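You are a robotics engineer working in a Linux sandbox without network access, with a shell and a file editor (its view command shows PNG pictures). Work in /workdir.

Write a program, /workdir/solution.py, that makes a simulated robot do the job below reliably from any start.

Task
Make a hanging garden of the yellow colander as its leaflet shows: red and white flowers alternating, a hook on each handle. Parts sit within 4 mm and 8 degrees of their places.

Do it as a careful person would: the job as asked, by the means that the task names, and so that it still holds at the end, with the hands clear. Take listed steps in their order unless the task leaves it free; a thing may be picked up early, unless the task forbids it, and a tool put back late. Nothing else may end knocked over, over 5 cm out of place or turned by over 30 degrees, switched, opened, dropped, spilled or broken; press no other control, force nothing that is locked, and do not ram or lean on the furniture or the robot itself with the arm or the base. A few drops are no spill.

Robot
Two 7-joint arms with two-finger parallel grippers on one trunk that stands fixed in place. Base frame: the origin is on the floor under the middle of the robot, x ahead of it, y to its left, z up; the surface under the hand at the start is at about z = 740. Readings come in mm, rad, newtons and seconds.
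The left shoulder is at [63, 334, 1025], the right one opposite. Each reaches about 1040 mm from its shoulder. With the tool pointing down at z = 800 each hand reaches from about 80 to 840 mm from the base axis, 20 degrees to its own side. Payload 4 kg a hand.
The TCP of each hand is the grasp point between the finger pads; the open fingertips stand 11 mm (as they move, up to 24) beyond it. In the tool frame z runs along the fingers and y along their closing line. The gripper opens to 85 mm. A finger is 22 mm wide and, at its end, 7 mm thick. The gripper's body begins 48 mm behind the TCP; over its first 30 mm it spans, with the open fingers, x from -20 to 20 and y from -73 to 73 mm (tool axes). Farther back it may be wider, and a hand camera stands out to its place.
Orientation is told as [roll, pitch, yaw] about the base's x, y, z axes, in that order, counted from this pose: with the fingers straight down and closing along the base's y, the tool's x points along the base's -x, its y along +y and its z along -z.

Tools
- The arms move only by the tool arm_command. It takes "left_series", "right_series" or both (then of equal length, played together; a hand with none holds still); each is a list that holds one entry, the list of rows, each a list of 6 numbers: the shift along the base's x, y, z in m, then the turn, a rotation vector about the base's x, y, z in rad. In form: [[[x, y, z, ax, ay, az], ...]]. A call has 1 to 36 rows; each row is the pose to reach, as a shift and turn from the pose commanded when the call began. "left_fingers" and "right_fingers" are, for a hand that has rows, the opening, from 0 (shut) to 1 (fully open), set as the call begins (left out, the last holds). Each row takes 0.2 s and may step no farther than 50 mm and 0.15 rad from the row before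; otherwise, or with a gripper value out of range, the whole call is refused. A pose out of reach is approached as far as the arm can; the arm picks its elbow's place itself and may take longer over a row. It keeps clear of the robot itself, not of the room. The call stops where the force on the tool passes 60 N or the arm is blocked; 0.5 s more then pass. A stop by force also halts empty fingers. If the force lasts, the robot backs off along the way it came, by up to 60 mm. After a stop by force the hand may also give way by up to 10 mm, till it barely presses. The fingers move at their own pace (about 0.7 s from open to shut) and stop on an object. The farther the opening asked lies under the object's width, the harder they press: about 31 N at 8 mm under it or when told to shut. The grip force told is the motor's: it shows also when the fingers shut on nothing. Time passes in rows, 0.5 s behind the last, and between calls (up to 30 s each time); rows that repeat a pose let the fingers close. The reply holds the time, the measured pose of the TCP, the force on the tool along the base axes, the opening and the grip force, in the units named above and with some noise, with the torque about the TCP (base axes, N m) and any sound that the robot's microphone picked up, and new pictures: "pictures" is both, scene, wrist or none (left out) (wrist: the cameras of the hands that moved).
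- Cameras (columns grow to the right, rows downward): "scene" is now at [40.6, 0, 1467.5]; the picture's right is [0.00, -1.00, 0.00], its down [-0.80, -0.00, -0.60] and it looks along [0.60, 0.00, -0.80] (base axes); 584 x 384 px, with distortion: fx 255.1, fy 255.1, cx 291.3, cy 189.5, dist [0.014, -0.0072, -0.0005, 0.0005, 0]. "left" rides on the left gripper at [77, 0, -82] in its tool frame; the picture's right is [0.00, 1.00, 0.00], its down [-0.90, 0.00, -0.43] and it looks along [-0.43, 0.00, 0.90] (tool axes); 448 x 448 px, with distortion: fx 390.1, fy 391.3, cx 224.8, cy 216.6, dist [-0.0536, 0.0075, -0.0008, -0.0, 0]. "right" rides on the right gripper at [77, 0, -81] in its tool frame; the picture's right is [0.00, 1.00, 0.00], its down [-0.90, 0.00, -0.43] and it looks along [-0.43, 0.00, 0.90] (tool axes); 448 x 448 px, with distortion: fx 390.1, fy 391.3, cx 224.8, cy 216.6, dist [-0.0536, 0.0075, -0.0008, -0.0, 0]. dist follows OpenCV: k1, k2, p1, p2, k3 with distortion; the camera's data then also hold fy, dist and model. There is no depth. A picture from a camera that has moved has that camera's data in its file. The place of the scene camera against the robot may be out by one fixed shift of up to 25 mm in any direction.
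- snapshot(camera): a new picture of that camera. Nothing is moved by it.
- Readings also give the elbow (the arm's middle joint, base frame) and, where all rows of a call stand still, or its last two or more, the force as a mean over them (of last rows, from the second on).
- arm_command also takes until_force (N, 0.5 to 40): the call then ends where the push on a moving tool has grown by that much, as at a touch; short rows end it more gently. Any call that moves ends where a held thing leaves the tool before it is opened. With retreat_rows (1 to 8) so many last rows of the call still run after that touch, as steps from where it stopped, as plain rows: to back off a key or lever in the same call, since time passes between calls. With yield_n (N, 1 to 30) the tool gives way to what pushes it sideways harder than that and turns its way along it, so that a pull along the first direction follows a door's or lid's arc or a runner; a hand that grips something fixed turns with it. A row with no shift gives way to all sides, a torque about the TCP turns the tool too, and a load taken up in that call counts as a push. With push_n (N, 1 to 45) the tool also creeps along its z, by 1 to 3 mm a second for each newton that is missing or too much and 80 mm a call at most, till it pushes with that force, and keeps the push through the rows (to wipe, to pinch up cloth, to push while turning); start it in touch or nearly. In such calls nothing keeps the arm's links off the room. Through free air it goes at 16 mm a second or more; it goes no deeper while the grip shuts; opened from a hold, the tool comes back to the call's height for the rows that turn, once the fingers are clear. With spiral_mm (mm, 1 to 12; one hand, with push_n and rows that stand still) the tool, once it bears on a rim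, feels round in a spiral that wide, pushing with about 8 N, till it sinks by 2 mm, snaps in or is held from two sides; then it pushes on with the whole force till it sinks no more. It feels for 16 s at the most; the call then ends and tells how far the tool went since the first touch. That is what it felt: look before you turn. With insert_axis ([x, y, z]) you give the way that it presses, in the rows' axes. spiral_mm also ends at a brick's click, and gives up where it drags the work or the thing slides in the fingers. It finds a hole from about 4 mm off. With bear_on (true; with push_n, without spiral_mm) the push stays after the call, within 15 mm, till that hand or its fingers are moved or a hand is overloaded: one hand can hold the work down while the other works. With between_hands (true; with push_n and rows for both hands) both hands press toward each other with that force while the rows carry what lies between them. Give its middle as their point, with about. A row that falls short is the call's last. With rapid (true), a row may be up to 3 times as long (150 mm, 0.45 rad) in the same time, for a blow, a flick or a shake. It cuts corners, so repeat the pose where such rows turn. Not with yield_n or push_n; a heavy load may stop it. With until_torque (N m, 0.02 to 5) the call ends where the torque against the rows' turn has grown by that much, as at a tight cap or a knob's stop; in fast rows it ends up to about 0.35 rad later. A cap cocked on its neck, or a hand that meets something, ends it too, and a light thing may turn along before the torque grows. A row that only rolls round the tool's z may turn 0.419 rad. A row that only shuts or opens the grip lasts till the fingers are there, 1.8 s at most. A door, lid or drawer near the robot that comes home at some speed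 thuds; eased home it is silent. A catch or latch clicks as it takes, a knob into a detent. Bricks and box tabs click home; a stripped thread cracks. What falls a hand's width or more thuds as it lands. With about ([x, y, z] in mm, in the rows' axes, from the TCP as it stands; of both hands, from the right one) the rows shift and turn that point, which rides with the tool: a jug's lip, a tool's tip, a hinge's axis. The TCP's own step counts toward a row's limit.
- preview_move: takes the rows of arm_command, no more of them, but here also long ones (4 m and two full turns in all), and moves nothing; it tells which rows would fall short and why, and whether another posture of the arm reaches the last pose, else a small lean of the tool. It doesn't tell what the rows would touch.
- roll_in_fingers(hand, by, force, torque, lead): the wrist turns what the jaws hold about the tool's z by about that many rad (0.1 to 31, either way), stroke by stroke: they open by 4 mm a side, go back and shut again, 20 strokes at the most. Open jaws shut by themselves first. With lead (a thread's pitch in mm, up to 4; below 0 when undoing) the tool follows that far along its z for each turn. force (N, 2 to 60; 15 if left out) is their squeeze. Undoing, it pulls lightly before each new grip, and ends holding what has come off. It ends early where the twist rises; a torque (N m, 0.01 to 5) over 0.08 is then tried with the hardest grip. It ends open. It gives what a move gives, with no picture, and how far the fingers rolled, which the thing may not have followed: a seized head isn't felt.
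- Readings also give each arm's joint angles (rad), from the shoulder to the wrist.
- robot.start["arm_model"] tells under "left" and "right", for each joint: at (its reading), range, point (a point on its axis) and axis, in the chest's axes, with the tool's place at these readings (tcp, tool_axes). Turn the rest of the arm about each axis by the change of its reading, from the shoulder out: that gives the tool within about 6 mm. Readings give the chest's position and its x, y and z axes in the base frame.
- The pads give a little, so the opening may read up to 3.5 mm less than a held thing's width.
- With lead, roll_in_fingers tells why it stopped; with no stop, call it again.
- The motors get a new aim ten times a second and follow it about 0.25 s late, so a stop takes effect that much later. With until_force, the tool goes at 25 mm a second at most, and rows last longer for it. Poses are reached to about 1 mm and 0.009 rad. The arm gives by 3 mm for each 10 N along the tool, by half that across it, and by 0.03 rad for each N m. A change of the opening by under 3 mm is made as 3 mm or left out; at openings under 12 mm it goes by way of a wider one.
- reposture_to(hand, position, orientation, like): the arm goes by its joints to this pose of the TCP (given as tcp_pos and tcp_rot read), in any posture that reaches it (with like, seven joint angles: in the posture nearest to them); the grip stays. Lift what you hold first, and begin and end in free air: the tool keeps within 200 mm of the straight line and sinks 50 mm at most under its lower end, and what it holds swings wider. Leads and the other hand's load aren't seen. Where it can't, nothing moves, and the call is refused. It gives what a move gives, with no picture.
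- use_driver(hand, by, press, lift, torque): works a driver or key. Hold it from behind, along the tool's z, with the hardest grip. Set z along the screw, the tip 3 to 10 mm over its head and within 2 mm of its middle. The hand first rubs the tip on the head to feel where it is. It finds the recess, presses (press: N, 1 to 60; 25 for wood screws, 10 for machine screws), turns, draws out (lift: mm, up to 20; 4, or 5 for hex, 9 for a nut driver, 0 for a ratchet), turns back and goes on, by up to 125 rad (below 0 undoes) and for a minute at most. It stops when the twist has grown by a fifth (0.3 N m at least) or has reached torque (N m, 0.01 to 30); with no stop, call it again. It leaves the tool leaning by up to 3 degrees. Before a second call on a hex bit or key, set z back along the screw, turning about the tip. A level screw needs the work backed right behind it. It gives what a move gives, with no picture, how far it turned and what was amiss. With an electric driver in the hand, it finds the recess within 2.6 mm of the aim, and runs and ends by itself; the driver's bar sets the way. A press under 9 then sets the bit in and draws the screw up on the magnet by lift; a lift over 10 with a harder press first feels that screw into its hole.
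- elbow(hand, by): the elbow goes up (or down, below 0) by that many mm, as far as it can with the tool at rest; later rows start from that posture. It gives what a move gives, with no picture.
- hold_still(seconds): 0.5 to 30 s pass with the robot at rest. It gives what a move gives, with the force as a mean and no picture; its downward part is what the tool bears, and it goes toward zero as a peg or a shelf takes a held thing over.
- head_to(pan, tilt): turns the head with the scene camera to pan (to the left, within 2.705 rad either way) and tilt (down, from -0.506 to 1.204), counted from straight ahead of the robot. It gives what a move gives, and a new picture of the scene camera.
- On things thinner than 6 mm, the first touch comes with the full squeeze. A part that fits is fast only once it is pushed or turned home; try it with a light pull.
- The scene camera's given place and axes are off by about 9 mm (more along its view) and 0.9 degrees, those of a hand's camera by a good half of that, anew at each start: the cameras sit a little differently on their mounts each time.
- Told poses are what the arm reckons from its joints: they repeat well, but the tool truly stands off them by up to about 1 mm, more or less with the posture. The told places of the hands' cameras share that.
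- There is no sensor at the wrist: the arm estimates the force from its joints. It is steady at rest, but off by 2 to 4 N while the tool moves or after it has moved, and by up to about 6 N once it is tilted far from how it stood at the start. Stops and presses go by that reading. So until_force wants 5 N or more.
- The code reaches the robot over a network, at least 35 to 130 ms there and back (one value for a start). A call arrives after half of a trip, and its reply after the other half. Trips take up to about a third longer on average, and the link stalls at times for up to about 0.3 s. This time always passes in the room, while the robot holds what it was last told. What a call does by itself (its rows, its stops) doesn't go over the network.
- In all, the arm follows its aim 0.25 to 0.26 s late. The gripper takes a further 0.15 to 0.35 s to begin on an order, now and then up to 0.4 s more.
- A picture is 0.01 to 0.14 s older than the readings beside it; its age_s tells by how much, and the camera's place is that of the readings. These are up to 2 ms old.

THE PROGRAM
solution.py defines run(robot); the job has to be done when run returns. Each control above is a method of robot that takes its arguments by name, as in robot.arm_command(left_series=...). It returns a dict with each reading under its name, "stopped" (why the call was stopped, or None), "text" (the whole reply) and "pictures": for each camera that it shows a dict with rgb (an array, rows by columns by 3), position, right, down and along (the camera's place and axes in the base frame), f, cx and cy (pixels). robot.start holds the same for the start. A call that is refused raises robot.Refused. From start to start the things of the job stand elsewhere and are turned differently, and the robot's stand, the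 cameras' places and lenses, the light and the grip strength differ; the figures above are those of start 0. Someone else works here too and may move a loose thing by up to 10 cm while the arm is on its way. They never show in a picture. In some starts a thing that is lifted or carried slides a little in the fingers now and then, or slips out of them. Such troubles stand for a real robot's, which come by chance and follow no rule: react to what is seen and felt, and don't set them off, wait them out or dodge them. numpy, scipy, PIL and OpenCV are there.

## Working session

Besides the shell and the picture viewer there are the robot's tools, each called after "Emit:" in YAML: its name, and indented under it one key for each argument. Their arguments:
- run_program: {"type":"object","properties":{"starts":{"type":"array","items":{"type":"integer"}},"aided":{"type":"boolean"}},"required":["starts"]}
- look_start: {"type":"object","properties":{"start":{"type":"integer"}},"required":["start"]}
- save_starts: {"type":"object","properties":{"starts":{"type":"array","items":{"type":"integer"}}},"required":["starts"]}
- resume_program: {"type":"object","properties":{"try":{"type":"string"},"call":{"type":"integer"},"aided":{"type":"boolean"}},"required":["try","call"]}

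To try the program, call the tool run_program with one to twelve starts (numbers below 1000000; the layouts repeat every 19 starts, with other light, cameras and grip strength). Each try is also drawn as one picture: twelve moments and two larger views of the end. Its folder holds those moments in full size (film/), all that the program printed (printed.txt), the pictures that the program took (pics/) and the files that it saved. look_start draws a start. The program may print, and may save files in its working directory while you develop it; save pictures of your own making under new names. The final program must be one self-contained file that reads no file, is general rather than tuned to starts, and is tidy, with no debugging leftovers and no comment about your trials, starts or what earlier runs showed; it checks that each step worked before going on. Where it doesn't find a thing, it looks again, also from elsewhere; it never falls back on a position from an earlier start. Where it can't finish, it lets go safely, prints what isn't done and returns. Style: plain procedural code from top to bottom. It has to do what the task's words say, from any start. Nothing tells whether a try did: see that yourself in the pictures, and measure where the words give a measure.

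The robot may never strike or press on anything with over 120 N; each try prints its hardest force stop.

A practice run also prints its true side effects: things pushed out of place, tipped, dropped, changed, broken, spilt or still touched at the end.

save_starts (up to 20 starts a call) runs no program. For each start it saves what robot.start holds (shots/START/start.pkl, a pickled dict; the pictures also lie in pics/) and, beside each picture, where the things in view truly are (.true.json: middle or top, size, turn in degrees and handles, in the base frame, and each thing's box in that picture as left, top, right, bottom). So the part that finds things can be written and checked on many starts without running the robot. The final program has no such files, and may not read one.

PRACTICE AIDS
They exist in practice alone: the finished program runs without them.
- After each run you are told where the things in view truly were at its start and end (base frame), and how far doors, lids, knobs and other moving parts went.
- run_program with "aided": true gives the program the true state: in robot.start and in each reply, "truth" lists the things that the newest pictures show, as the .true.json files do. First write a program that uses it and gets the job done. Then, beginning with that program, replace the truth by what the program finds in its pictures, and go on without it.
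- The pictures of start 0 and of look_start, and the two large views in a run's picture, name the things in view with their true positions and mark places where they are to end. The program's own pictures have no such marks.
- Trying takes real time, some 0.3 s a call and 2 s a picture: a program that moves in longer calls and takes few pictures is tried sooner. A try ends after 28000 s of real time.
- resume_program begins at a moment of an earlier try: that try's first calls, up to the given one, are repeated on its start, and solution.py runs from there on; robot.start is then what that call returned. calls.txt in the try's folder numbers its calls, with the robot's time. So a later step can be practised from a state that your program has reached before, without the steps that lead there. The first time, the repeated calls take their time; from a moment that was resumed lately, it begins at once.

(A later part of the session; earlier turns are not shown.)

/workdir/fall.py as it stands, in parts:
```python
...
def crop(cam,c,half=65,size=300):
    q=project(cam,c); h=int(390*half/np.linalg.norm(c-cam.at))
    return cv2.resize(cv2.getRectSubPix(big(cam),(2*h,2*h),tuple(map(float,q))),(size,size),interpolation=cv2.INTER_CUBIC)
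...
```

View /workdir/runs/051_start79/film.png

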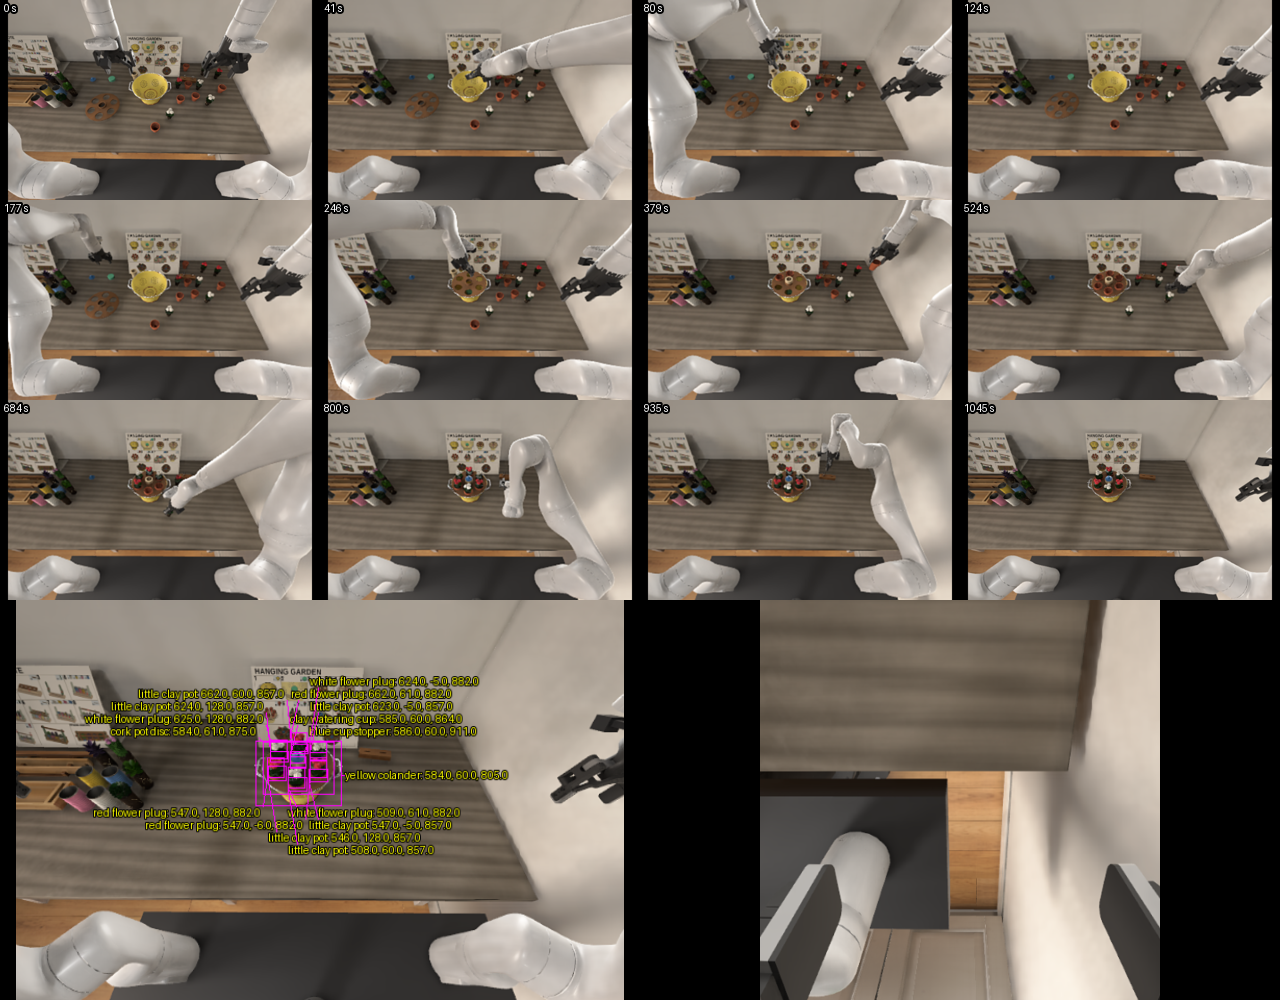

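```bash
cd /workdir && sed -n 900,1400p solution.py
```

```text
def clearance(points, hand, pos, heading, lean, opening):
    """The least room between the hand and the table or some points, at a pose and on the way up from it."""
    boxes, axes = hand_boxes(opening)[2:], tool_axes(heading, lean)
    room = 6 + pos[2] - rig.table + ((boxes[:, :2] * axes[2, 0]).min(1) + (boxes[:, 3:] * axes[2, 2]).min(1)).min()
    for higher in (0, 60, 120, 180):
        place = within_reach(hand, pos + higher * UP, heading, lean)
        if higher == 0 or apart(place, pos) > 1:
            room = min(room, gap_to_hand((points - place) @ axes, opening))
    return room


def best_attitude(hand, pose_at, attitudes, points, opening, headroom):
    """Of some (heading, lean) pairs, the one with most room and fewest twists and failures.

    Returns its merit, and the hand's position, heading and lean.
    """
    best = (-np.inf, None, None, None)
    middle, reach = pose_at(*attitudes[0]), max(260, 420 * np.sin(min(abs(attitudes[0][1]), 1.5)))
    points, clutter = (cloud[np.linalg.norm((cloud - middle)[:, :2], axis=1) < reach] for cloud in (points, job.clutter))
    for heading, lean in sorted(attitudes, key=lambda pair: abs(wrap(pair[0] - outward(hand, middle)))):
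        pos, spin = pose_at(heading, lean), abs(wrap(heading - outward(hand, middle)))
        corners = pos + np.array([(100, 0, -83), (0, 75, -48), (0, -75, -48), (0, 0, 25)]) @ tool_axes(heading, lean).T
        if (26 - 2 * spin > best[0] and spin < 2.7 and corners[:, 1].min() > rig.wall + 22
                and all(reaches(hand, place, heading, lean) for place in
                        (pos, pos + headroom * UP, within_reach(hand, pos + 2.7 * headroom * UP, heading, lean)))):
            room = clearance(points, hand, pos, heading, lean, opening)
            failures = sum(apart(place, pos) < 45 and abs(wrap(h - heading)) < 0.45 and abs(t - lean) < 0.18
                           for other, place, h, t in job.failures if other == hand)
            merit = (min(room, 18) + min(room, 6) * 4 - 24 - 2 * spin - 5 * failures
                     + min(clearance(clutter, hand, pos, heading, lean, opening), 20) * 0.4)
            best = max(best, (merit, pos, heading, lean), key=lambda choice: choice[0])
    return best


def grip_point(shape, foot, heading, lean):
    """Where the TCP goes to hold an upright thing whose foot is at a point."""
    beyond = (shape.grip - shape.low - 11 * np.sin(lean)) / np.cos(lean)
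    return foot + shape.grip * UP + tool_axes(heading, lean)[:, 2] * (beyond - fingertip(shape.jaws[0]))


def plan_transfer(thing, seat=None, hole=-1):
    """The hand and attitude to take an upright thing with, and the heading to bring it to its seat with."""
    shape, plans = PARTS[thing.kind], []
    here, there = obstacles(thing), obstacles(thing, hole)
    for hand in sorted(SHOULDER, key=lambda hand: apart(SHOULDER[hand], thing.at) - 150 * (hand in rig.out)):
        for lean in (0.3, 0.15, 0.45, 0.0, 0.6, 0.72, 0.85):
            take = put = best_attitude(hand, lambda h, t: grip_point(shape, thing.at, h, t), [(h, lean) for h in AROUND],
                                       there if thing.at[2] > rig.table + 20 else here, shape.jaws[1], 90)
            if take[1] is not None and seat is not None:
                headings = take[2] - thing.yaw + job.yaw + AROUND[::6] if thing.kind == "disc" else AROUND
                put = best_attitude(hand, lambda h, t: grip_point(shape, seat, h, t), [(h, lean) for h in headings],
                                    there, shape.jaws[0] + 12, 90)
            if put[1] is not None:
                plans.append(SimpleNamespace(merit=take[0] + put[0] - 8 * abs(lean - 0.25), take_merit=take[0], hand=hand,
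                                             heading=take[2], lean=lean, put_heading=put[2], put_lean=lean))
                if plans[-1].merit > 47:
                    break
        if plans and max(plan.merit for plan in plans) > 35:
            break
    return max(plans, key=lambda plan: plan.merit, default=None)


def plan_righting(thing):
    """The hand and attitude to take a fallen thing with, and the lean that rights it, or only keeps it as it lies."""
    shape, points, plans = PARTS[thing.kind], obstacles(thing), []
    for hand, side, lean in product(SHOULDER, (1, -1), np.arange(-0.45, 0.96, 0.1)):
        headings = AROUND[::3] if shape.fallen.tilt > 3 else [thing.yaw + np.pi * (side < 0)]
        take = best_attitude(hand, lambda h, t: grip_point(shape, thing.at, h, t), [(h, lean) for h in headings],
                             points, shape.jaws[1], 90)
        righted = lean + side * (1.45 if shape.fallen.tilt > 3 else min(shape.fallen.tilt, 1.7))
        if take[1] is not None:
            fits = -0.5 < righted < 1.5
            plans.append(SimpleNamespace(merit=take[0] - 6 * abs(lean - 0.1) - (6 * abs(righted - 0.5) if fits else 20),
                                         take_merit=take[0], hand=hand, heading=take[2], lean=lean,
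                                         put_lean=righted if fits else lean))
    return max(plans, key=lambda plan: plan.merit, default=None)


def plan_take(thing, seat=None, hole=-1):
    return plan_righting(thing) if PARTS[thing.kind].fallen else plan_transfer(thing, seat, hole)


def plan_fetch(body, floor):
    """The hand, pose and opening to take a thing that lies anyhow on a floor, by its middle or else toward an end."""
    shown, points, plans = body[body[:, 2] > floor], obstacles(), []
    lengthwise = np.linalg.svd(shown - shown.mean(0), full_matrices=False)[2][0]

    def width(heading, lean):
        x, y, _ = ((shown - spot) @ tool_axes(heading, lean)).T
        return 2 * np.abs(y[np.abs(x) < 14]).max(initial=0)

    for share in (0.0, 0.16, -0.16, 0.32, -0.32):
        spot = (shown.min(0) + shown.max(0)) / 2 + share * np.ptp(shown @ lengthwise) * lengthwise
        for hand in SHOULDER:
            for opening, lean, beyond in lattice([52, 62, 72, 85], np.arange(0, 1.41, 0.2), [15, 6]):
                beyond = min(beyond, (spot[2] - floor - 2 - 11 * np.sin(lean)) / np.cos(lean))
                attitudes = [(h, lean) for h in AROUND if width(h, lean) < opening - 9]
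                merit, *pose = best_attitude(hand, lambda h, t: spot + (beyond - 22) * tool_axes(h, t)[:, 2], attitudes,
                                             points, opening, 60) if attitudes else [-np.inf]
                if merit > -12:
                    plans.append(SimpleNamespace(merit=merit - 0.5 * opening - 6 * lean + 1.5 * beyond - 50 * abs(share),
                                                 hand=hand, pose=pose, opening=opening, width=width(*pose[1:])))
        if any(plan.merit > 0 for plan in plans):
            break
    return max(plans, key=lambda plan: plan.merit, default=None)


def free_spot(hand, radius, height, lean, least_spin):
    """A bare place for a load, and how to hold the hand there with the TCP at a height: (position, heading)."""
    spots = lattice(np.arange(360, 700, 30), np.arange(max(rig.wall + 150, -500), 480, 30), [rig.table])
    points = np.vstack([obstacles(), job.clutter, job.clutter + 30 * UP])
    room = cKDTree(points[:, :2]).query(spots[:, :2])[0] - radius
    room[np.linalg.norm(spots - job.at, axis=1) < 130] = -200
    merits = (np.minimum(room, 80) - 0.04 * np.linalg.norm((spots - tool_frame(hand)[0])[:, :2], axis=1)
              - 0.3 * np.maximum(np.linalg.norm((spots - SHOULDER[hand])[:, :2], axis=1) - 620, 0))
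    best = (-np.inf, None, None)
    for k in np.argsort(-merits)[:40:2]:
        if best[0] < merits[k] + 40 and room[k] > 8:
            attitudes = [(h, lean) for h in AROUND if abs(wrap(h - outward(hand, spots[k]))) >= least_spin]
            merit, pos, heading, _ = best_attitude(hand, lambda *_: spots[k] + height * UP, attitudes, points, 75, 90)
            best = max(best, (merits[k] + 2 * merit, pos, heading), key=lambda choice: choice[0])
    return best[1:]


def cross(hand, pos, heading, lean, radius=0.0, below=0.0):
    """Travel to above a point, just clear of all on the way. A load has a radius and hangs below the TCP."""
    take_turn(hand)
    way = np.linspace(tool_frame(hand)[0][:2], pos[:2], 30)
    points = obstacles()
    near = points[cKDTree(way).query(points[:, :2])[0] < max(95, radius + 50), 2]
    return travel(hand, pos, heading, lean, near.max(initial=rig.table + 130) + 35 + max(below, 35))


# ---------------------------------------------------------------- following the colander

def garden_edges():
    """What is seen of the garden from above, in the frame of the disc."""
    kinds = [kind for kind, _ in job.done]
    curves = [RIM[:4]]
    for hole in range(6):
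        filling = [kind for kind, k in job.done if k == hole]
        rims = PARTS["pot"].outline + PARTS["pot"].seat * UP if filling else ring(24.5, 130.5)[None]
        curves.append(rims[:1 if len(filling) > 1 else 2] + HOLES[hole])
    top = [kind for kind in ("disc", "cup", "stopper") if kind in kinds][-1]
    curves.append(PARTS[top].outline[top == "disc":][:2] + PARTS[top].seat * UP)
    return np.vstack(curves)


def follow_colander(cam, trust=0.5):
    """Update the colander's pose from a picture. Returns how far it was off, or None if it is not seen."""
    if ("disc", None) in job.done:
        curves, yaw = garden_edges(), job.yaw + job.skew
        shifts = lattice(np.arange(-112, 113, 4), np.arange(-112, 113, 4), [0])
        scores = agreement(cam, standing(curves[:, ::2], shifts + (*job.at[:2], yaw), rig.table), 2.5)
        start = shifts[np.argmax(scores * (1 + 0.3 * (np.abs(shifts).max(1) < 6)))] + (*job.at[:2], yaw)
        place, score = fit_edges([cam], lambda p: standing(curves, p, rig.table), start, [1.5, 1.5, 0.02], 1.5)
        turned, trust = place[2] - yaw, trust * min(1.0, (score / 0.4) ** 2)
    else:
        fit = fit_drain_holes([cam], rig.mount[cam.hand], np.array([*job.at, 0, 0, job.yaw]))
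        if fit is None:
            return None
        place, turned, trust, score = fit[0], wrap(fit[1] - job.yaw, np.pi / 3), 1.6 * trust, 1.0
    off = max(apart(place, job.at), 100 * abs(turned))
    if score < (0.12 if off < 6 else 0.2):
        return None
    share = trust if off < 6 else 1.0
    job.at, job.yaw = job.at + share * np.append(place[:2] - job.at[:2], 0), job.yaw + share * turned
    return off


def refind_colander(hand):
    """Look for the colander from higher up, with an empty hand. Returns the picture."""
    for spin in (0.0, 0.8, -0.8, 1.6, -1.6):
        cam = view(hand, job.at + 100 * UP, 400, spin)
        off = follow_colander(cam)
        if off is not None and off < 6:
            return cam
    raise RuntimeError("the colander was lost from sight")


# ---------------------------------------------------------------- taking a part and setting it down

SOFT = ("pad", "red", "white")


def nearest(things, point, limit):
    return min((thing for thing in things if apart(thing.at, point) < limit),
               key=lambda thing: apart(thing.at, point), default=None)


def lift(hand, body):
    """Lift a thing, given as points on it, and bring it out from under the colander's rim if it reaches there."""
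    away = level(bearing(body.mean(0) - job.at))
    overlap = (colander_surface() @ away).max() + 6 - (body @ away).min() if body[:, 2].min() < rig.table + 10 else 0
    move(hand, tool_frame(hand)[0] + 50 * UP + max(overlap, 0) * away, step=15, settle=0)


def pick(thing, plan):
    """Grip a loose thing and lift it. Returns it as a load, with its pose in the tool's frame, or None."""
    shape, hand, attitude = PARTS[thing.kind], plan.hand, (plan.heading, plan.lean)
    sight = (plan.heading, max(plan.lean, 0.15)) if shape.fallen else attitude
    width, opened, shut = shape.jaws
    take_turn(hand)
    set_fingers(hand, opened)
    high = grip_point(shape, thing.at, *attitude) + (190 if thing.kind == "disc" else 135 - shape.low) * UP
    if cross(hand, high, *sight) or move(hand, within_reach(hand, high, *sight), *sight):
        return None
    if thing.at[2] < rig.table + 5:
        found = note_things(snapshot(hand), shape.part if shape.fallen else None)
        forget(thing)
        seen = nearest([other for other in found if other.kind == thing.kind], thing.at, 10)
        if seen is None or (shape.fallen and shape.fallen.tilt < 3 and abs(wrap(seen.yaw - thing.yaw)) > 0.15):
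            return None
        thing = seen
        room = clearance(obstacles(thing), hand, grip_point(shape, thing.at, *attitude), *attitude, opened)
        if room < 4 and plan.take_merit > 12:
            return None
    if move(hand, grip_point(shape, thing.at, *sight) + (shape.height - shape.low + 14) * UP, *sight, until_force=10):
        return None
    freedoms = ([shift((1.2, 0, 0)), shift((0, 1.2, 0))] + [shift(1.5 * UP)] * int(thing.at[2] > rig.table + 5)
                + [twist(0.03 * UP)] * (shape.period > 0))
    place, axes, score = fit_pose(snapshot(hand), shape.outline, thing.at, turn(thing.yaw), thing.at, freedoms, 1.0)
    forget(thing)
    if score < 0.6 * shape.least:
        return None
    goal = grip_point(shape, place, *attitude)
    move(hand, goal + (shape.height - shape.low + 6) * UP, *attitude)
    move(hand, goal, *attitude, step=10, until_force=8)
    if tool_frame(hand)[0][2] > goal[2] + (5 if shape.fallen else 3):
        return None
    held = set_fingers(hand, shut)
    if not (shut - 3 if shape.part in SOFT else width - 7) < held < width + 6:
        set_fingers(hand, opened)
        return None
    pos, tool = tool_frame(hand)
    job.load = SimpleNamespace(kind=thing.kind, hand=hand, foot=(place - pos) @ tool * (1, 0, 1), axes=tool.T @ axes,
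                               width=held, colour=shape.part in SOFT and between_fingers(shape.part, snapshot(hand)))
    lift(hand, surface(thing))
    return job.load


def between_fingers(part, cam):
    """How many pixels between the fingers have the colour of a soft part."""
    return (coloured(cam, "pad") if part == "pad" else leafy(cam))[200:, 160:290].sum()


def still_held(cam):
    """Whether the load is still in the fingers: a hard one keeps them apart, a soft one has to be seen."""
    load, part = job.load, PARTS[job.load.kind].part
    narrow = rig.reading[load.hand + "_opening"] < load.width - 4
    if between_fingers(part, cam) < load.colour / 4 if part in SOFT else narrow:
        job.load = None
    return job.load is not None


def let_go():
    """Open the fingers round the load, and lift the hand clear of it."""
    hand, shape = job.load.hand, PARTS[job.load.kind]
    job.load = None
    set_fingers(hand, max(shape.jaws[0], rig.reading[hand + "_opening"]) + (22 if shape.part in ("red", "white") else 12))
    rise(hand, tool_frame(hand)[0][2] + 80, step=20)


def lay_down(lean, slack=15):
    """Put the load on a bare place of the table, with the hand at a lean. It may touch some mm early. Returns that place."""
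    load = job.load
    shape, hand = PARTS[load.kind], load.hand
    body = shape.fallen.body if shape.fallen else np.zeros((1, 3))
    height = -((load.foot + body @ load.axes.T) @ tool_axes(0, lean).T)[:, 2].min()
    wrong_way_round = bool(shape.fallen) and (tool_axes(0, lean) @ load.axes)[0, 0] < -0.7
    for attempt in range(4):
        goal, heading = free_spot(hand, shape.radius, height, lean, 1.6 * wrong_way_round)
        if goal is None:
            break
        stopped = cross(hand, goal, heading, lean, shape.radius, 100)
        if not still_held(snapshot(hand)):
            return goal
        if not (stopped or move(hand, goal + (45 + slack) * UP, heading, lean, until_force=15)):
            move(hand, goal - (1.5 if shape.part in SOFT else 6) * UP, heading, lean, step=6, until_force=7)
        if tool_frame(hand)[0][2] < goal[2] + slack + 20 * attempt:
            let_go()
            return goal
        job.failures.append((hand, goal, heading, lean))
    raise RuntimeError("there is no room to put the %s down" % shape.part)


def pinch(hand, opening):
    """Close the fingers from an opening on, step by step, till they press lightly. False if they meet nothing."""
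    for asked in np.arange(opening, 13, -3.5):
        set_fingers(hand, asked)
        if rig.reading[hand + "_gripper_force"] > 0.6:
            return True
    return False


def fetch(part, body, floor):
    """Bring a part that lies anyhow, given as points on it, to a bare place. Returns where to look for it then."""
    plan = plan_fetch(body, floor)
    if plan is None:
        raise RuntimeError("the fallen %s is out of reach" % part)
    hand, (pos, *attitude), before = plan.hand, plan.pose, backed(plan.pose, 65)
    take_turn(hand)
    set_fingers(hand, plan.opening)
    if not (cross(hand, *before) or move(hand, within_reach(hand, *before), *attitude, until_force=10)):
        move(hand, pos, *attitude, step=8, until_force=8)
    arrived = np.linalg.norm(tool_frame(hand)[0] - pos) < 9
    if arrived and (pinch(hand, min(plan.width - 3, 45)) if part in SOFT else set_fingers(hand, 0) > 10):
        tool = tool_axes(*attitude)
        job.load = SimpleNamespace(kind=part, hand=hand, foot=(body[:, 2].min() - pos[2]) * tool[2], axes=tool.T, width=14,
                                   colour=part in SOFT and between_fingers(part, snapshot(hand)))
        lift(hand, body)
        return lay_down(attitude[1], 60)
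    set_fingers(hand, plan.opening)
    back_off(hand, 50)
    job.failures.append((hand, pos, *attitude))
    return pos


def measure_disc(cam):
    """Correct how the disc is turned in the fingers, by its holes."""
    pos, tool = tool_frame(job.load.hand)
    foot = pos + tool @ job.load.foot
    _, axes, score = fit_pose(cam, PARTS["disc"].outline, foot, tool @ job.load.axes, foot,
                              [shift(vector) for vector in np.eye(3)] + [twist(0.035 * UP)], 1.5)
    if score > 0.12:
        job.load.axes = tool.T @ axes


def set_in(heading, hole):
    """Carry the load to its seat, lower it till it bears and let go. False if it did not get there."""
    load = job.load
    shape, hand, sure = PARTS[load.kind], load.hand, False
    lean = np.arctan2(load.axes[0, 2], -load.axes[2, 2])
    entry = {"pad": 40, "cup": 72, "pot": 51, "red": 60, "white": 60}.get(load.kind, 20) * UP

    def aim():
        skew = wrap(bearing(tool_axes(heading, lean) @ load.axes[:, 0]) - job.yaw, np.pi / 3)
        turned = heading - skew if load.kind == "disc" else heading
        return seat_of(load.kind, hole) - tool_axes(turned, lean) @ load.foot, turned, lean

    for _ in range(6):
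        stopped = cross(hand, *aim(), shape.radius, -(tool_axes(0, lean) @ load.foot)[2])
        cam = snapshot(hand)
        if not still_held(cam):
            return False
        off = None if stopped else follow_colander(cam)
        if off is None and not stopped and not sure:
            refind_colander(OTHER[hand])
            sure = True
        elif not stopped and (off is None or off < 6):
            move_exactly(hand, aim()[0] + entry, *aim()[1:], step=20)
            cam = snapshot(hand)
            if not still_held(cam):
                return False
            if load.kind == "disc":
                measure_disc(cam)
            if (follow_colander(cam, 0.0) or 0) < 6:
                move_exactly(hand, aim()[0] + entry, *aim()[1:], settle=0)
                move(hand, aim()[0] - 1.5 * UP, *aim()[1:], step=8, until_force=8)
                if tool_frame(hand)[0][2] < aim()[0][2] + (4 if load.kind == "stopper" else 11):
                    let_go()
                    return True
                rise(hand, aim()[0][2] + 90, step=12)
                break
    look_for(load.kind, lay_down(lean))
    return False


def at_seat(kind, hole, cam):
    """The thing that a picture shows at a seat, or None, with how many times the allowed error it is off."""
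    shape, flower = PARTS[kind], kind in ("red", "white")
    seat = seat_of(kind, hole)
    rough = nearest(find_things(kind, cam, seat[2]), seat, 25)
    if flower and not rough:
        return None
    freedoms = ([shift((1.5, 0, 0)), shift((0, 1.5, 0))] + [shift(2 * UP)] * (kind in ("pad", "disc", "cup", "pot"))
                + [twist(0.03 * UP)] * (shape.period > 0))
    start, yaw = (rough.at, rough.yaw) if rough else (seat, job.yaw)
    place, axes, score = fit_pose(cam, shape.outline, start, turn(yaw), seat, freedoms, 1.2)
    skew = wrap(bearing(axes[:, 0]) - job.yaw, np.pi / 3) * (kind == "disc")
    error = max(apart(place, seat) / (7 if flower else 3), abs(place[2] - seat[2]) / 5, abs(skew) / 0.025)
    if score < (0.85 if rough else 1.05) * shape.least:
        return None
    return SimpleNamespace(kind=kind, at=place, yaw=bearing(axes[:, 0]), score=score, error=error, skew=skew)


def view_seat(kind, hole, hand, spin=0.0):
    take_turn(hand)
    set_fingers(hand, 85)
    cam = view(hand, (seat_of(kind, hole) + job.at) / 2 + 60 * UP, 290, spin)
    follow_colander(cam)
    return cam


def check_seat(kind, hole, cam):
    """Look at a seat in a picture, and from above if that does not show the part well seated."""
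    thing = at_seat(kind, hole, cam)
    for spin in (0.9, -0.4):
        if thing is None or thing.error > 1:
            thing = at_seat(kind, hole, view_seat(kind, hole, cam.hand, spin))
    return thing


def clear_the_way(thing, seat, hole):
    """Set aside the loose part that most hinders taking a thing. False if that does not help."""
    def gain(other):
        everything = job.loose
        forget(other)
        plan = plan_take(thing, seat, hole)
        job.loose = everything
        return plan.take_merit if plan else -np.inf

    near = [other for other in job.loose if 0 < apart(other.at, thing.at) < 190 and PARTS[other.kind].radius < 50]
    merit, blocker = max(((gain(other), other) for other in near), key=lambda pair: pair[0], default=(0, None))
    plan = merit > 14 and plan_take(blocker)
    if plan and pick(blocker, plan):
        look_for(PARTS[blocker.kind].part, lay_down(plan.put_lean))
    return bool(plan)


def search_garden(part):
    """Look at the colander from all round for a lost part and take it off, unless it is a pot that has found a hole.

    Returns where to look for it then, or None if it is not there.
    """
    hand = min(SHOULDER, key=lambda hand: apart(SHOULDER[hand], job.at))
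    cam = view_seat(part, None, hand)
    pots = find_things(part, cam, seat_of(part)[2]) if part == "pot" else []
    job.done += [(part, hole) for hole in range(6) if (part, hole) not in job.done and nearest(pots, seat_of(part, hole), 3)]
    if not missing(part):
        return job.at
    floor = rig.table + (130.5 if ("disc", None) in job.done else 30)
    body = fit_stray(part, [mark_colours(view(hand, job.at + 150 * UP, 340, spin, lean), part)
                            for spin, lean in ((0, 1.0), (0, LOOK_DOWN), (1.6, -0.1), (0, -0.1), (-1.6, -0.1))], floor)
    return None if body is None else fetch(part, body, floor)


def put_in(part, hole=None, cam=None):
    """Bring one part to its seat, of which there may be a picture, and check it there.

    A fallen part is stood up first, and one that sits badly is taken again.
    """
    near, corrections = job.at, 0
    for _ in range(18):
        seated = cam and check_seat(part, hole, cam)
        if seated and seated.error <= min(1 + 0.3 * corrections, 2):
            job.done.append((part, hole))
            job.skew += seated.skew
        if (part, hole) in job.done:
            return
        if not seated:
            look_for(part, near)
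            taken_to = search_garden(part) if missing(part) and PARTS[part].profile else None
            if taken_to is not None:
                near, cam = taken_to, view_seat(part, hole, min(rig.out))
                continue
        seat, corrections = seat_of(part, hole), corrections + bool(seated)
        plans = [(plan_take(thing, seat, hole), thing) for thing in ([seated] if seated else loose(part))]
        plan, thing = max((pair for pair in plans if pair[0]), default=(None, None),
                          key=lambda pair: pair[0].merit + 10 * (pair[0].hand in rig.out))
        fallen = [thing for thing in loose(part) if PARTS[thing.kind].fallen]
        if fallen and not seated and (plan is None or plan.take_merit < -5):
            forget(fallen[0])
            near, cam = fetch(part, surface(fallen[0]), rig.table), None
            continue
        if plan is None:
            raise RuntimeError("no %s was found within reach" % part)
        near, cam = thing.at, None
        if not seated and plan.take_merit < 10 and clear_the_way(thing, seat, hole):
            continue
        if not pick(thing, plan):
            job.failures.append((plan.hand, thing.at, plan.heading, plan.lean))
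            cam = seated and view_seat(part, hole, plan.hand)
        elif PARTS[thing.kind].fallen:
            near = lay_down(plan.put_lean)
        elif set_in(plan.put_heading, hole):
            cam = snapshot(plan.hand)
            if part != "disc":
                follow_colander(cam)
        else:
            job.failures.append((plan.hand, seat, plan.put_heading, plan.lean))
            cam = view_seat(part, hole, plan.hand)
    raise RuntimeError("the %s could not be put in" % part)


# ---------------------------------------------------------------- hooks: where they are, and how to hold them

def half_hook(radius):
    """A curve round one loop and down to the middle of the hook."""
    arc = np.array([(radius * np.cos(angle), 0, radius * np.sin(angle)) for angle in np.linspace(-0.1, np.pi + 0.73, 21)])
    return np.vstack([arc, arc[-1] + np.outer(np.arange(1, 6) / 5, (7.45, 0, -8.33))])


def hook_grip(heading, lean, width, aside, depth):
    """A hook's pose in the tool's frame, given the hand's attitude in the hook's frame."""
    return SimpleNamespace(foot=np.array([aside, 0, fingertip(width) - depth]), axes=tool_axes(heading, lean).T,
                           width=width, lean=lean)


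# A hook's frame lies at the centre of the loop that is held, with x toward that loop's tip and z away from the
# other loop. It is hung with the back of the loop pinched, which leaves the eye free. Where it stands too far
```

```bash
cd /workdir && sed -n 1400,1821p solution.py
```

```text
# other loop. It is hung with the back of the loop pinched, which leaves the eye free. Where it stands too far
# off for that, or lies flat, the fingers span the loop instead, and the other hand takes it over.
HOOK = np.array([half_hook(10), -half_hook(10) - 30 * UP])
HOOK_TOP = np.array([half_hook(radius) for radius in (10, 8, 12)])
HOOK_EDGES = np.array([end * (half_hook(radius) + 15 * UP) for radius in (8, 12) for end in (1, -1)])
OTHER_END = np.diag([-1.0, 1.0, -1.0])
PINCHES = [hook_grip(np.arccos(side), side * lean, 4, side * 15.5, 4)
           for side in (1, -1) for lean in np.arange(-1.4, 0.61, 0.1)]
SPANS = [hook_grip(side * np.pi / 2, lean, 24, 0, depth) for side in (1, -1)
         for lean, depth in ((1.3, 7), (np.pi / 2, 2.3), (-np.pi / 2, 2.3))]
LEANS = np.arange(-2.1, 2.11, 0.1)
PARTS["hook"] = SimpleNamespace(part="hook", radius=40, jaws=(24, 42, 15), fallen=SimpleNamespace(body=HOOK.reshape(-1, 3)))


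def holding(grip, loop, axes):
    """The pose of a hand that has a hook in a grip, when the hook has a given pose."""
    tool = axes @ grip.axes.T
    return (loop - tool @ grip.foot, *attitude_of(tool))


def merit_of(hand, pose, points, headroom, opening=22):
    return best_attitude(hand, lambda *_: pose[0], [pose[1:]], points, opening, headroom)[0]


def on_handle(side, outside=0.0, above=0.0, tip=0.0):
    """The pose of a hook whose loop is centred on a handle's bar, or stands off from there. Its top may tip inward."""
    out = job.yaw + side * np.pi
    axes = Rotation.from_euler("ZY", [out + np.pi, tip]).as_matrix()
    return job.at + 136.6 * level(out) + 126 * UP + axes @ (-outside, 0, above), axes


def plan_hanging(hand, grips, side):
    """For each grip, its merit for hanging a hook on a handle, and how far the hook is tipped to ease the reach."""
    points, bar, plans = obstacles(), on_handle(side)[0], np.full((len(grips), 2), -np.inf)
    points = points[(points[:, 2] > bar[2] + 14) | (np.linalg.norm((points - bar)[:, :2], axis=1) > 70)]
    for (k, grip), tip in product(enumerate(grips), (0.0, 0.06, -0.06, 0.12, -0.12, 0.18, 0.24, 0.3, 0.36, 0.42)):
        if (grip.width < 10 and plans[k, 0] < 20 - 20 * abs(tip)
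                and reaches(hand, *holding(grip, *on_handle(side, 22, 45, tip)))):
            merit = merit_of(hand, holding(grip, *on_handle(side, tip=tip)), points, 35) - 20 * abs(tip)
            plans[k] = max(tuple(plans[k]), (merit, tip))
    return plans.T


def plan_hook(hooks, side):
    """The hook, hand and grip that suit both the hook's place and the handle, or at least its place."""
    plans, points = [], obstacles(job.block)
    for hand in SHOULDER:
        for grip, hanging in zip(PINCHES + SPANS, plan_hanging(hand, PINCHES + SPANS, side)[0]):
            for hook in hooks:
                pos, _, lean = pose = holding(grip, hook.at, hook.axes)
                lowest = pos[2] - fingertip(grip.width) * np.cos(lean) - 11 * abs(np.sin(lean))
                if abs((hook.axes @ grip.axes[1])[2]) < 0.1 and lowest > hook.floor:
                    merit = merit_of(hand, pose, points, 35, grip.width + 18)
                    plans += [(merit + max(hanging, -5) - 5 * abs(lean), hook, hand, grip)] * int(merit > 0)
    if not plans:
        raise RuntimeError("no hook was found within reach")
    return max(plans, key=lambda plan: plan[0])[1:]


def top_agreement(cam, curves, slack):
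    """How well a picture shows a hook's top, both as a marked wire and by its two edges."""
    return (wire_agreement(cam, curves[:, :1], slack) + agreement(cam, curves[:, 1:], 0.7 * slack)) / 2


def hooks_in_block(cam, block):
    """The hooks that a picture from the side shows in the block's slots, upright or tipped over."""
    hooks, tips = [], np.arange(-1.2, 1.21, 0.1)
    outline = standing(PARTS["block"].outline, np.array([(*block.at[:2], block.yaw)]), rig.table)[0]
    for pivot in block.at + 15 * UP + np.outer([32.5, -32.5], level(block.yaw)):
        turns = Rotation.from_euler("ZY", lattice([block.yaw, block.yaw + np.pi], tips))
        curves = posed(HOOK_TOP + 30 * UP, np.tile(pivot, (len(turns), 1)), turns.as_rotvec())
        best, fits = top_agreement(cam, curves, 2.0).reshape(2, -1).argmax(1), []
        for axes in turns.as_matrix().reshape(2, -1, 3, 3)[[0, 1, 0, 1], [*best, len(tips) // 2, len(tips) // 2]]:
            along = level(bearing(axes[:, 0]))
            fits.append(fit_pose(cam, HOOK_TOP, pivot + 30 * axes[:, 2], axes, pivot,
                                 [shift(0.3 * along), twist(0.02 * along), twist(0.03 * axes[:, 1])], 0.8, top_agreement))
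        place, axes, score = max(fits, key=lambda fit: fit[2] + 0.1 * fit[1][2, 2])
        heading, tip, _ = Rotation.from_matrix(axes).as_euler("ZYX")
        if score > 0.21 + 0.1 * abs(tip):
            axes = Rotation.from_euler("ZY", [block.yaw + np.pi * (np.cos(heading - block.yaw) < 0), tip]).as_matrix()
            loop = place - axes[:, 1] * ((place - pivot) @ axes[:, 1])
            hooks.append(SimpleNamespace(at=loop, axes=axes, floor=rig.table + 27, marks=outline - loop))
    return hooks


def read_block(leans):
    """Look at the block from the side, at the best of some leans, and return the hooks in it."""
    for least in (0.38, 0.3, 0.22, 0.15):
        look_for("block", job.block.at if job.block else job.at)
        if not loose("block"):
            break
        block = job.block = loose("block")[0]
        target, points, choices = block.at + 35 * UP, obstacles(), []
        for hand, lean in product(SHOULDER, leans):
            heading = outward(hand, target) + wrap(block.yaw + np.pi / 2 - outward(hand, target), np.pi)
            pos = target - tool_axes(heading, lean) @ (CAMERA_AT + CAMERA_ALONG * 230)
            choices.append((merit_of(hand, (pos, heading, lean), points, 100, 85) + 20 * lean, hand, heading, lean))
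        _, hand, heading, lean = max(choices)
        cam = mark_wires(view(hand, target, 230, heading - outward(hand, target), lean))
        place, axes, score = fit_pose(cam, PARTS["block"].outline, block.at, turn(block.yaw), block.at,
                                      [shift((2, 0, 0)), shift((0, 2, 0)), twist(0.02 * UP)], 1.8)
        if score > least:
            block.at, block.yaw = place, bearing(axes[:, 0])
            return hooks_in_block(cam, block)
        forget(block)
    return []


def hook_lying(cam):
    """What looks most like a hook flat on the table, as its middle, its axes and a score."""
    pixels = np.argwhere(cam.edges.any(2) & ~silhouettes(cam, [job.leaflet, colander_surface()]))[:, ::-1]
    spots = unproject(cam, np.vstack([pixels, [[224, 224]]]), rig.table + 2)
    spots = np.unique(np.round(spots / 3), axis=0) * (3, 3, 0) + (rig.table + 2) * UP
    on_table = (np.abs(spots[:, 0] - 600) < 360) & (spots[:, 1] > rig.wall + 15) & (spots[:, 1] < job.at[1] + 420)
    spots = np.vstack([spots[on_table], job.at])
    turns = Rotation.from_euler("ZX", lattice(np.arange(0, np.pi, 0.17), [np.pi / 2, -np.pi / 2])).as_matrix()
    wire = HOOK[:, ::2] + 15 * UP
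    starts = [spots[agreement(cam, spots[:, None, None] + wire @ axes.T, 1.5).argmax()] for axes in turns]
    return max((fit_pose(cam, HOOK_EDGES, start, axes, start, [shift((1, 0, 0)), shift((0, 1, 0)), twist(0.04 * UP)], 1.0)
                for start, axes in zip(starts, turns)), key=lambda fit: fit[2])


def find_hooks():
    """The hooks in the block, or else one that has fallen on the table, once for each of its loops."""
    hooks = read_block((1.3, 1.15, 1.0, 0.8)) or read_block((0.9, 0.75))
    around = [("right", *(job.at + 200 * level(angle))[:2], 0, LOOK_DOWN) for angle in AROUND[::9]]
    for stop in sorted(around + SURVEY + CORNERS, key=lambda stop: apart(stop[1:], job.lost_at)):
        if hooks:
            break
        middle, axes, score = hook_lying(survey(*stop))
        if score > 0.25:
            middle, axes, score = hook_lying(view(stop[0], middle, 380))
        hooks = [SimpleNamespace(at=middle + 15 * end[:, 2], axes=end, floor=rig.table - 2,
                                 marks=(HOOK_EDGES - 15 * UP) @ end.T) for end in (axes, axes @ OTHER_END) if score > 0.4]
    return hooks


def grip_hook(hand, grip):
    """Shut the fingers on a hook. If they have it, it becomes the load."""
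    width = set_fingers(hand, max(grip.width - 9, 0))
    if not 0.8 * grip.width - 1.2 < width < grip.width + 3:
        set_fingers(hand, grip.width + 18)
        return False
    job.load = SimpleNamespace(kind="hook", hand=hand, foot=grip.foot, axes=grip.axes, width=width,
                               passes=job.load.passes + 1 if job.load else 0)
    return True


def take_hook(hook, hand, grip):
    """Grip a hook where it stands or lies, and lift it."""
    goal, heading, lean = holding(grip, hook.at, hook.axes)
    above = within_reach(hand, goal + 50 * UP, heading, lean)
    if cross(hand, goal, heading, lean) or move_exactly(hand, above, heading, lean):
        return
    place, _, score = fit_pose(snapshot(hand), hook.marks, hook.at, np.eye(3), hook.at,
                               [shift((1, 0, 0)), shift((0, 1, 0)), twist(0.01 * UP)], 1.0)
    if score < 0.22:
        return
    goal = goal + place - hook.at
    set_fingers(hand, grip.width + 18)
    if not move(hand, goal + 25 * UP, heading, lean, until_force=8):
        move_exactly(hand, goal + 25 * UP, heading, lean)
        move(hand, goal, heading, lean, step=5, until_force=8)
        if tool_frame(hand)[0][2] < goal[2] + 3:
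            grip_hook(hand, grip)
    move(hand, goal + 35 * UP, step=8)


# ---------------------------------------------------------------- hooks: from hand to hand, and onto a handle

def hook_held():
    if job.load and rig.reading[job.load.hand + "_opening"] < job.load.width - 2:
        job.load, job.lost_at = None, tool_frame(job.load.hand)[0]
    return job.load is not None


def meeting_places():
    """Points above the table, beside the colander."""
    places = lattice([-220, 220, -150, 150], [480, 400], [340, 270])[:, [1, 0, 2]] + (0, job.at[1], rig.table)
    return places[(places[:, 1] > -340) & (places[:, 1] < 420)]


def plan_showing():
    """Poses in which one hand holds the hook flat to the other's camera, if it can be with no garden behind it."""
    load, points = job.load, obstacles()
    hand, side = load.hand, np.sign(SHOULDER[load.hand][1])
    views = [(loop, side * facing) for facing in (np.pi / 2, 1.2, 1.95, 0.8) for loop in meeting_places()]
    for loop, facing in sorted(views, key=lambda pair: apart(pair[0] + 300 * level(pair[1]), job.at) < 260):
        looking = loop - 15 * UP - tool_axes(facing, 1.45) @ (CAMERA_AT + CAMERA_ALONG * 170), facing, 1.45
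        if all(merit_of(OTHER[hand], backed(looking, back), points, 0, 85) > 15 for back in (90, 0)):
            choices = []
            for heading, lean in product(facing + AROUND[::9], LEANS):
                axes = tool_axes(heading, lean) @ load.axes
                if abs(axes[:, 1] @ level(facing)) > 0.98 and abs(axes[2, 2]) > 0.7:
                    ease = axes[2, 2] - 0.2 * abs(lean - 0.2) - 0.2 * abs(wrap(heading + 0.8 * side))
                    choices.append((ease, holding(load, loop, axes)))
            for _, showing in sorted(choices, key=lambda choice: -choice[0]):
                if merit_of(hand, showing, points, 75) > 15:
                    return showing, looking
    raise RuntimeError("the hook cannot be shown to the other hand")


def measure_hook():
    """Show the hook to the other hand's camera, and measure how it sits in the fingers."""
    load, ((pos, *attitude), looking) = job.load, plan_showing()
    hand, other = load.hand, OTHER[load.hand]
    if cross(hand, pos + 75 * UP, *attitude, 15, 70) or move(hand, pos + 75 * UP, *attitude) or not hook_held():
        return
    rig.out.add(other)
    set_fingers(other, 85)
    if not (swing(other, *backed(looking, 90)) or move(other, *looking, settle=3)):
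        behind = snapshot(other)
        move(hand, pos, *attitude, step=20, settle=3)
        cam, (pos, tool) = mark_wires(snapshot(other), behind), tool_frame(hand)
        loop, axes = pos + tool @ load.foot, tool @ load.axes
        fits = [fit_pose(cam, HOOK, loop, axes @ turn(flip), loop - 15 * axes[:, 2],
                         [shift(2.5 * axes[:, 0]), shift(2.5 * axes[:, 2]), twist(0.08 * axes[:, 1])], 2.0, wire_agreement)
                for flip in (0, np.pi)]
        place, turned, score = max(fits, key=lambda fit: fit[2])
        if score > 0.25:
            load.foot, load.axes = (place - pos) @ tool, tool.T @ turned
    back_off(other, 90)


def plan_meeting(side):
    """The grip in which the other hand takes over the hook by its free loop, and the poses of both hands."""
    load, taker, points = job.load, OTHER[job.load.hand], obstacles()
    giver = np.vstack([lattice(np.linspace(x0, x1, 5), np.linspace(-y, y, 7), np.linspace(z0, z1, 7))
                       for x0, x1, y, z0, z1 in hand_boxes(load.width)])
    giver = ((giver - load.foot) @ load.axes + 30 * UP) @ OTHER_END
    rooms = np.array([gap_to_hand(giver @ grip.axes.T + grip.foot, 22) for grip in PINCHES])
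    merits = (np.maximum(plan_hanging(taker, PINCHES, side)[0], 0) + np.minimum(rooms, 14)
              - [5 * abs(grip.lean) for grip in PINCHES])
    turns = [tool_axes(*attitude) @ load.axes for attitude in product(AROUND, LEANS)]
    upright = [axes for axes in turns if abs(axes[2, 1]) < 0.055]
    for grip in [PINCHES[k] for k in np.argsort(-merits) if rooms[k] > 6]:
        def ease(axes):
            """High where each hand comes from its own side, not from below, and with its camera up."""
            tools = {load.hand: axes @ load.axes.T, taker: axes @ OTHER_END @ grip.axes.T}
            return (tools["right"][1, 2] - tools["left"][1, 2] - 2 * max(tools["right"][2, 2], tools["left"][2, 2], -0.2)
                    + 0.1 * (tools["right"][2, 0] + tools["left"][2, 0]))

        easiest = [axes for axes in sorted(upright, key=ease)[:-25:-1] if ease(axes) > 0.1]
        for axes, loop in product(easiest, meeting_places()):
            poses = {load.hand: holding(load, loop, axes), taker: holding(grip, loop - 30 * axes[:, 2], axes @ OTHER_END)}
            if all(merit_of(hand, backed(pose, back), points, 0) > 19 for hand, pose in poses.items() for back in (70, 0)):
                return grip, poses
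    raise RuntimeError("the hook cannot be passed to the other hand")


def hand_over(side):
    giver, taker, width = job.load.hand, OTHER[job.load.hand], job.load.width
    grip, poses = plan_meeting(side)
    park(taker)
    set_fingers(taker, 22)
    if swing(giver, *poses[giver]) or move_exactly(giver, *poses[giver]) or not hook_held():
        return
    rig.out.add(taker)
    if not (swing(taker, *backed(poses[taker], 70)) or move_exactly(taker, *backed(poses[taker], 25), step=15)):
        move(taker, *poses[taker], step=6, until_force=8)
        if np.linalg.norm(tool_frame(taker)[0] - poses[taker][0]) < 3 and grip_hook(taker, grip):
            set_fingers(giver, width + 18)
    back_off(OTHER[job.load.hand], 70)


def find_handle(cam, side):
    """Shift the colander's place so that a handle lies where a picture shows it. False if it shows none."""
    curves = np.vstack([handle_edges()[:6], RIM[::4] @ turn(-np.pi / 4).T]) @ turn(side * np.pi).T
    place, _, score = fit_pose(cam, curves, job.at, turn(job.yaw), job.at, [shift((1.5, 0, 0)), shift((0, 1.5, 0))], 1.2)
    job.at = place if score > 0.35 else job.at
    return score > 0.35


def look_at_handle(side):
    """Carry the hook to where the hand's camera sees a handle past the fingers. False if it is not seen there."""
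    load = job.load
    high, *attitude = holding(load, *on_handle(side, 0, 125, load.tip))
    sight, along = on_handle(side)[0] - high - tool_axes(*attitude) @ CAMERA_AT, tool_axes(*attitude) @ CAMERA_ALONG
    pos = within_reach(load.hand, high + (sight - along * sight[2] / min(along[2], -0.6)) * (1, 1, 0), *attitude)
    stopped = cross(load.hand, pos, *attitude, 15, 70) or move(load.hand, pos, *attitude, settle=3)
    return not stopped and find_handle(snapshot(load.hand), side)


def hang(side):
    """Carry the hook to a handle and thread its loop over the bar. False if it did not get there."""
    load, hand = job.load, job.load.hand

    def pose(outside, above):
        return holding(load, *on_handle(side, outside, above, load.tip))

    if not look_at_handle(side) and hook_held():
        refind_colander(OTHER[hand])
        look_at_handle(side)
    if not hook_held():
        return False
    for above in (125, 60, 45):
        if move(hand, within_reach(hand, *pose(22, above)), *pose(22, above)[1:], step=20):
            return False
    find_handle(snapshot(hand), side)
    way = [(22, 28), (13.2, 17.8), (3.9, 7.3), (np.clip(16.5 - abs(load.foot[0]), 0.5, 3), -1)]
    move_exactly(hand, *pose(*way[0]), step=8)
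    for k, offset in enumerate(way[1:]):
        if (move(hand, *pose(*offset), step=4, until_force=6) and k < 2) or not hook_held():
            for offset in way[k::-1] + [(22, 45)]:
                move(hand, *pose(*offset), step=6)
            return False
    job.load = None
    return True


def hook_on_handle(cam, side):
    """How far from the middle of a handle a picture shows a hook, or None if it shows none."""
    find_handle(mark_wires(cam), side)
    loop, axes = on_handle(side, 0, -4.25)
    freedoms = [shift(3 * axes[:, 1]), twist(0.05 * UP)]
    place, _, score = fit_pose(cam, HOOK[:1], loop, axes, loop, freedoms, 1.5, wire_agreement)
    return apart(place, loop) if score > 0.22 else None


def hook_hangs(side):
    """Whether a look from above, from one side or another, shows a hook on a handle."""
    bar = on_handle(side)[0]
    hand = min(SHOULDER, key=lambda hand: apart(SHOULDER[hand], bar))
    return any(hook_on_handle(view(hand, bar, 260, spin), side) is not None for spin in (0.0, 1.0, -1.0))


def leave_hook(side, grip):
    """Let go of a hung hook and look at it, sliding it to the handle's middle if need be. False if it is not there."""
    for _ in range(3):
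        set_fingers(grip.hand, 18)
        move(grip.hand, *holding(grip, *on_handle(side, 1, 45, grip.tip)), step=10)
        set_fingers(grip.hand, 85)
        off = hook_on_handle(snapshot(grip.hand), side)
        if off is None or off < 2.2:
            break
        set_fingers(grip.hand, 2 * off + 18)
        move(grip.hand, *holding(grip, *on_handle(side, 1, -2, grip.tip)), step=8, until_force=6)
        set_fingers(grip.hand, 0)
    return off is not None or hook_hangs(side)


def hang_hook(side):
    """Bring a hook to one handle, passing it from hand to hand where one grip does not serve all the way.

    That turns it upside down, so it is passed back once if the first hand can hang it.
    """
    job.lost_at = on_handle(side)[0]
    for _ in range(12):
        if not hook_held():
            for hand in SHOULDER:
                if rig.reading[hand + "_opening"] < 60:
                    set_fingers(hand, 85)
            plan = plan_hook(find_hooks(), side)
            take_hook(*plan)
            if not job.load:
                job.failures.append((plan[1], *holding(plan[2], plan[0].at, plan[0].axes)))
        if hook_held():
            measure_hook()
        if hook_held():
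            grip = job.load
            (merit,), (grip.tip,) = plan_hanging(grip.hand, [grip], side)
            if merit < 3 or (grip.passes == 1 and plan_hanging(OTHER[grip.hand], PINCHES, side)[0].max() > 12):
                hand_over(side)
            elif hang(side) and leave_hook(side, grip):
                job.hung.append(side)
                return
    raise RuntimeError("a hook could not be hung")


# ---------------------------------------------------------------- the job

def inspect():
    """Look the garden over, and put right what is no longer in its place."""
    cam = refind_colander("right")
    for kind, hole in [step for step in job.done if step[0] in ("red", "white", "stopper")]:
        thing = check_seat(kind, hole, cam)
        if thing is None or thing.error > 2:
            job.done.remove((kind, hole))
            put_in(kind, hole, view_seat(kind, hole, "right"))
    for side in (0, 1):
        if not hook_hangs(side):
            job.hung.remove(side)
            hang_hook(side)


def build_garden():
    measure_colander()
    take_stock()
    holes = sorted(range(6), key=lambda hole: -apart(seat_of("pot", hole), SHOULDER["right"]))
    for kind in ("pad", "disc", "cup"):
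        put_in(kind)
    for hole in holes:
        put_in("pot", hole)
    for hole in holes:
        put_in(("red", "white")[hole % 2], hole)
    put_in("stopper")
    for side in (0, 1):
        hang_hook(side)
    inspect()


def run(robot):
    rig.robot, rig.reading, rig.out = robot, robot.start, {"left", "right"}
    rig.table, rig.wall = 740.0, UNSEEN_WALL
    rig.ranges = {hand: np.array(robot.start["arm_model"][hand]["range"]) for hand in SHOULDER}
    rig.mount = {hand: np.zeros(6) for hand in SHOULDER}
    rig.grey = {hand: np.zeros(2) for hand in SHOULDER}
    job.loose, job.done, job.hung, job.failures = [], [], [], []
    job.skew, job.load, job.block = 0.0, None, None
    try:
        build_garden()
    except Exception as trouble:
        print("Stopped:", trouble)
        if job.load:
            with suppress(RuntimeError, robot.Refused):
                lay_down(np.clip(tool_pose(job.load.hand)[2], 0.0, 0.9), 100)
    park("left")
    park("right")
    placed = [kind for kind, _ in job.done] + ["hook"] * len(job.hung)
    lacking = ["%d %s" % (count - placed.count(kind), kind) for kind, count in dict(NEEDED, block=0, hook=2).items()
               if placed.count(kind) < count]
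    print("Not in place: " + ", ".join(lacking) if lacking else "The hanging garden is finished.")
```

```bash
cd /workdir && cat > mh.py <<'EOF'
import glob,sys,os
from PIL import Image, ImageDraw
runs=sys.argv[2:]
W=224
tiles=[]
for r in runs:
    ps=sorted(glob.glob('runs/%s/pics/*.png'%r), key=lambda p:int(os.path.basename(p).split('_')[0]))[-2:]
    for p in ps:
        im=Image.open(p).convert('RGB').crop((144,136,304,296)).resize((W,W),Image.LANCZOS)
        ImageDraw.Draw(im).text((2,2),r[-2:]+' '+os.path.basename(p)[:-4],fill=(255,255,0))
        tiles.append(im)
n=6
M=Image.new('RGB',(n*W,((len(tiles)+n-1)//n)*W))
for i,t in enumerate(tiles): M.paste(t,((i%n)*W,(i//n)*W))
M.save(sys.argv[1])
EOF
python mh.py /tmp/hooks051.png 051_start{75,76,77,78,79,81,82,83,84,85,86}
```

```text
(no output)
```

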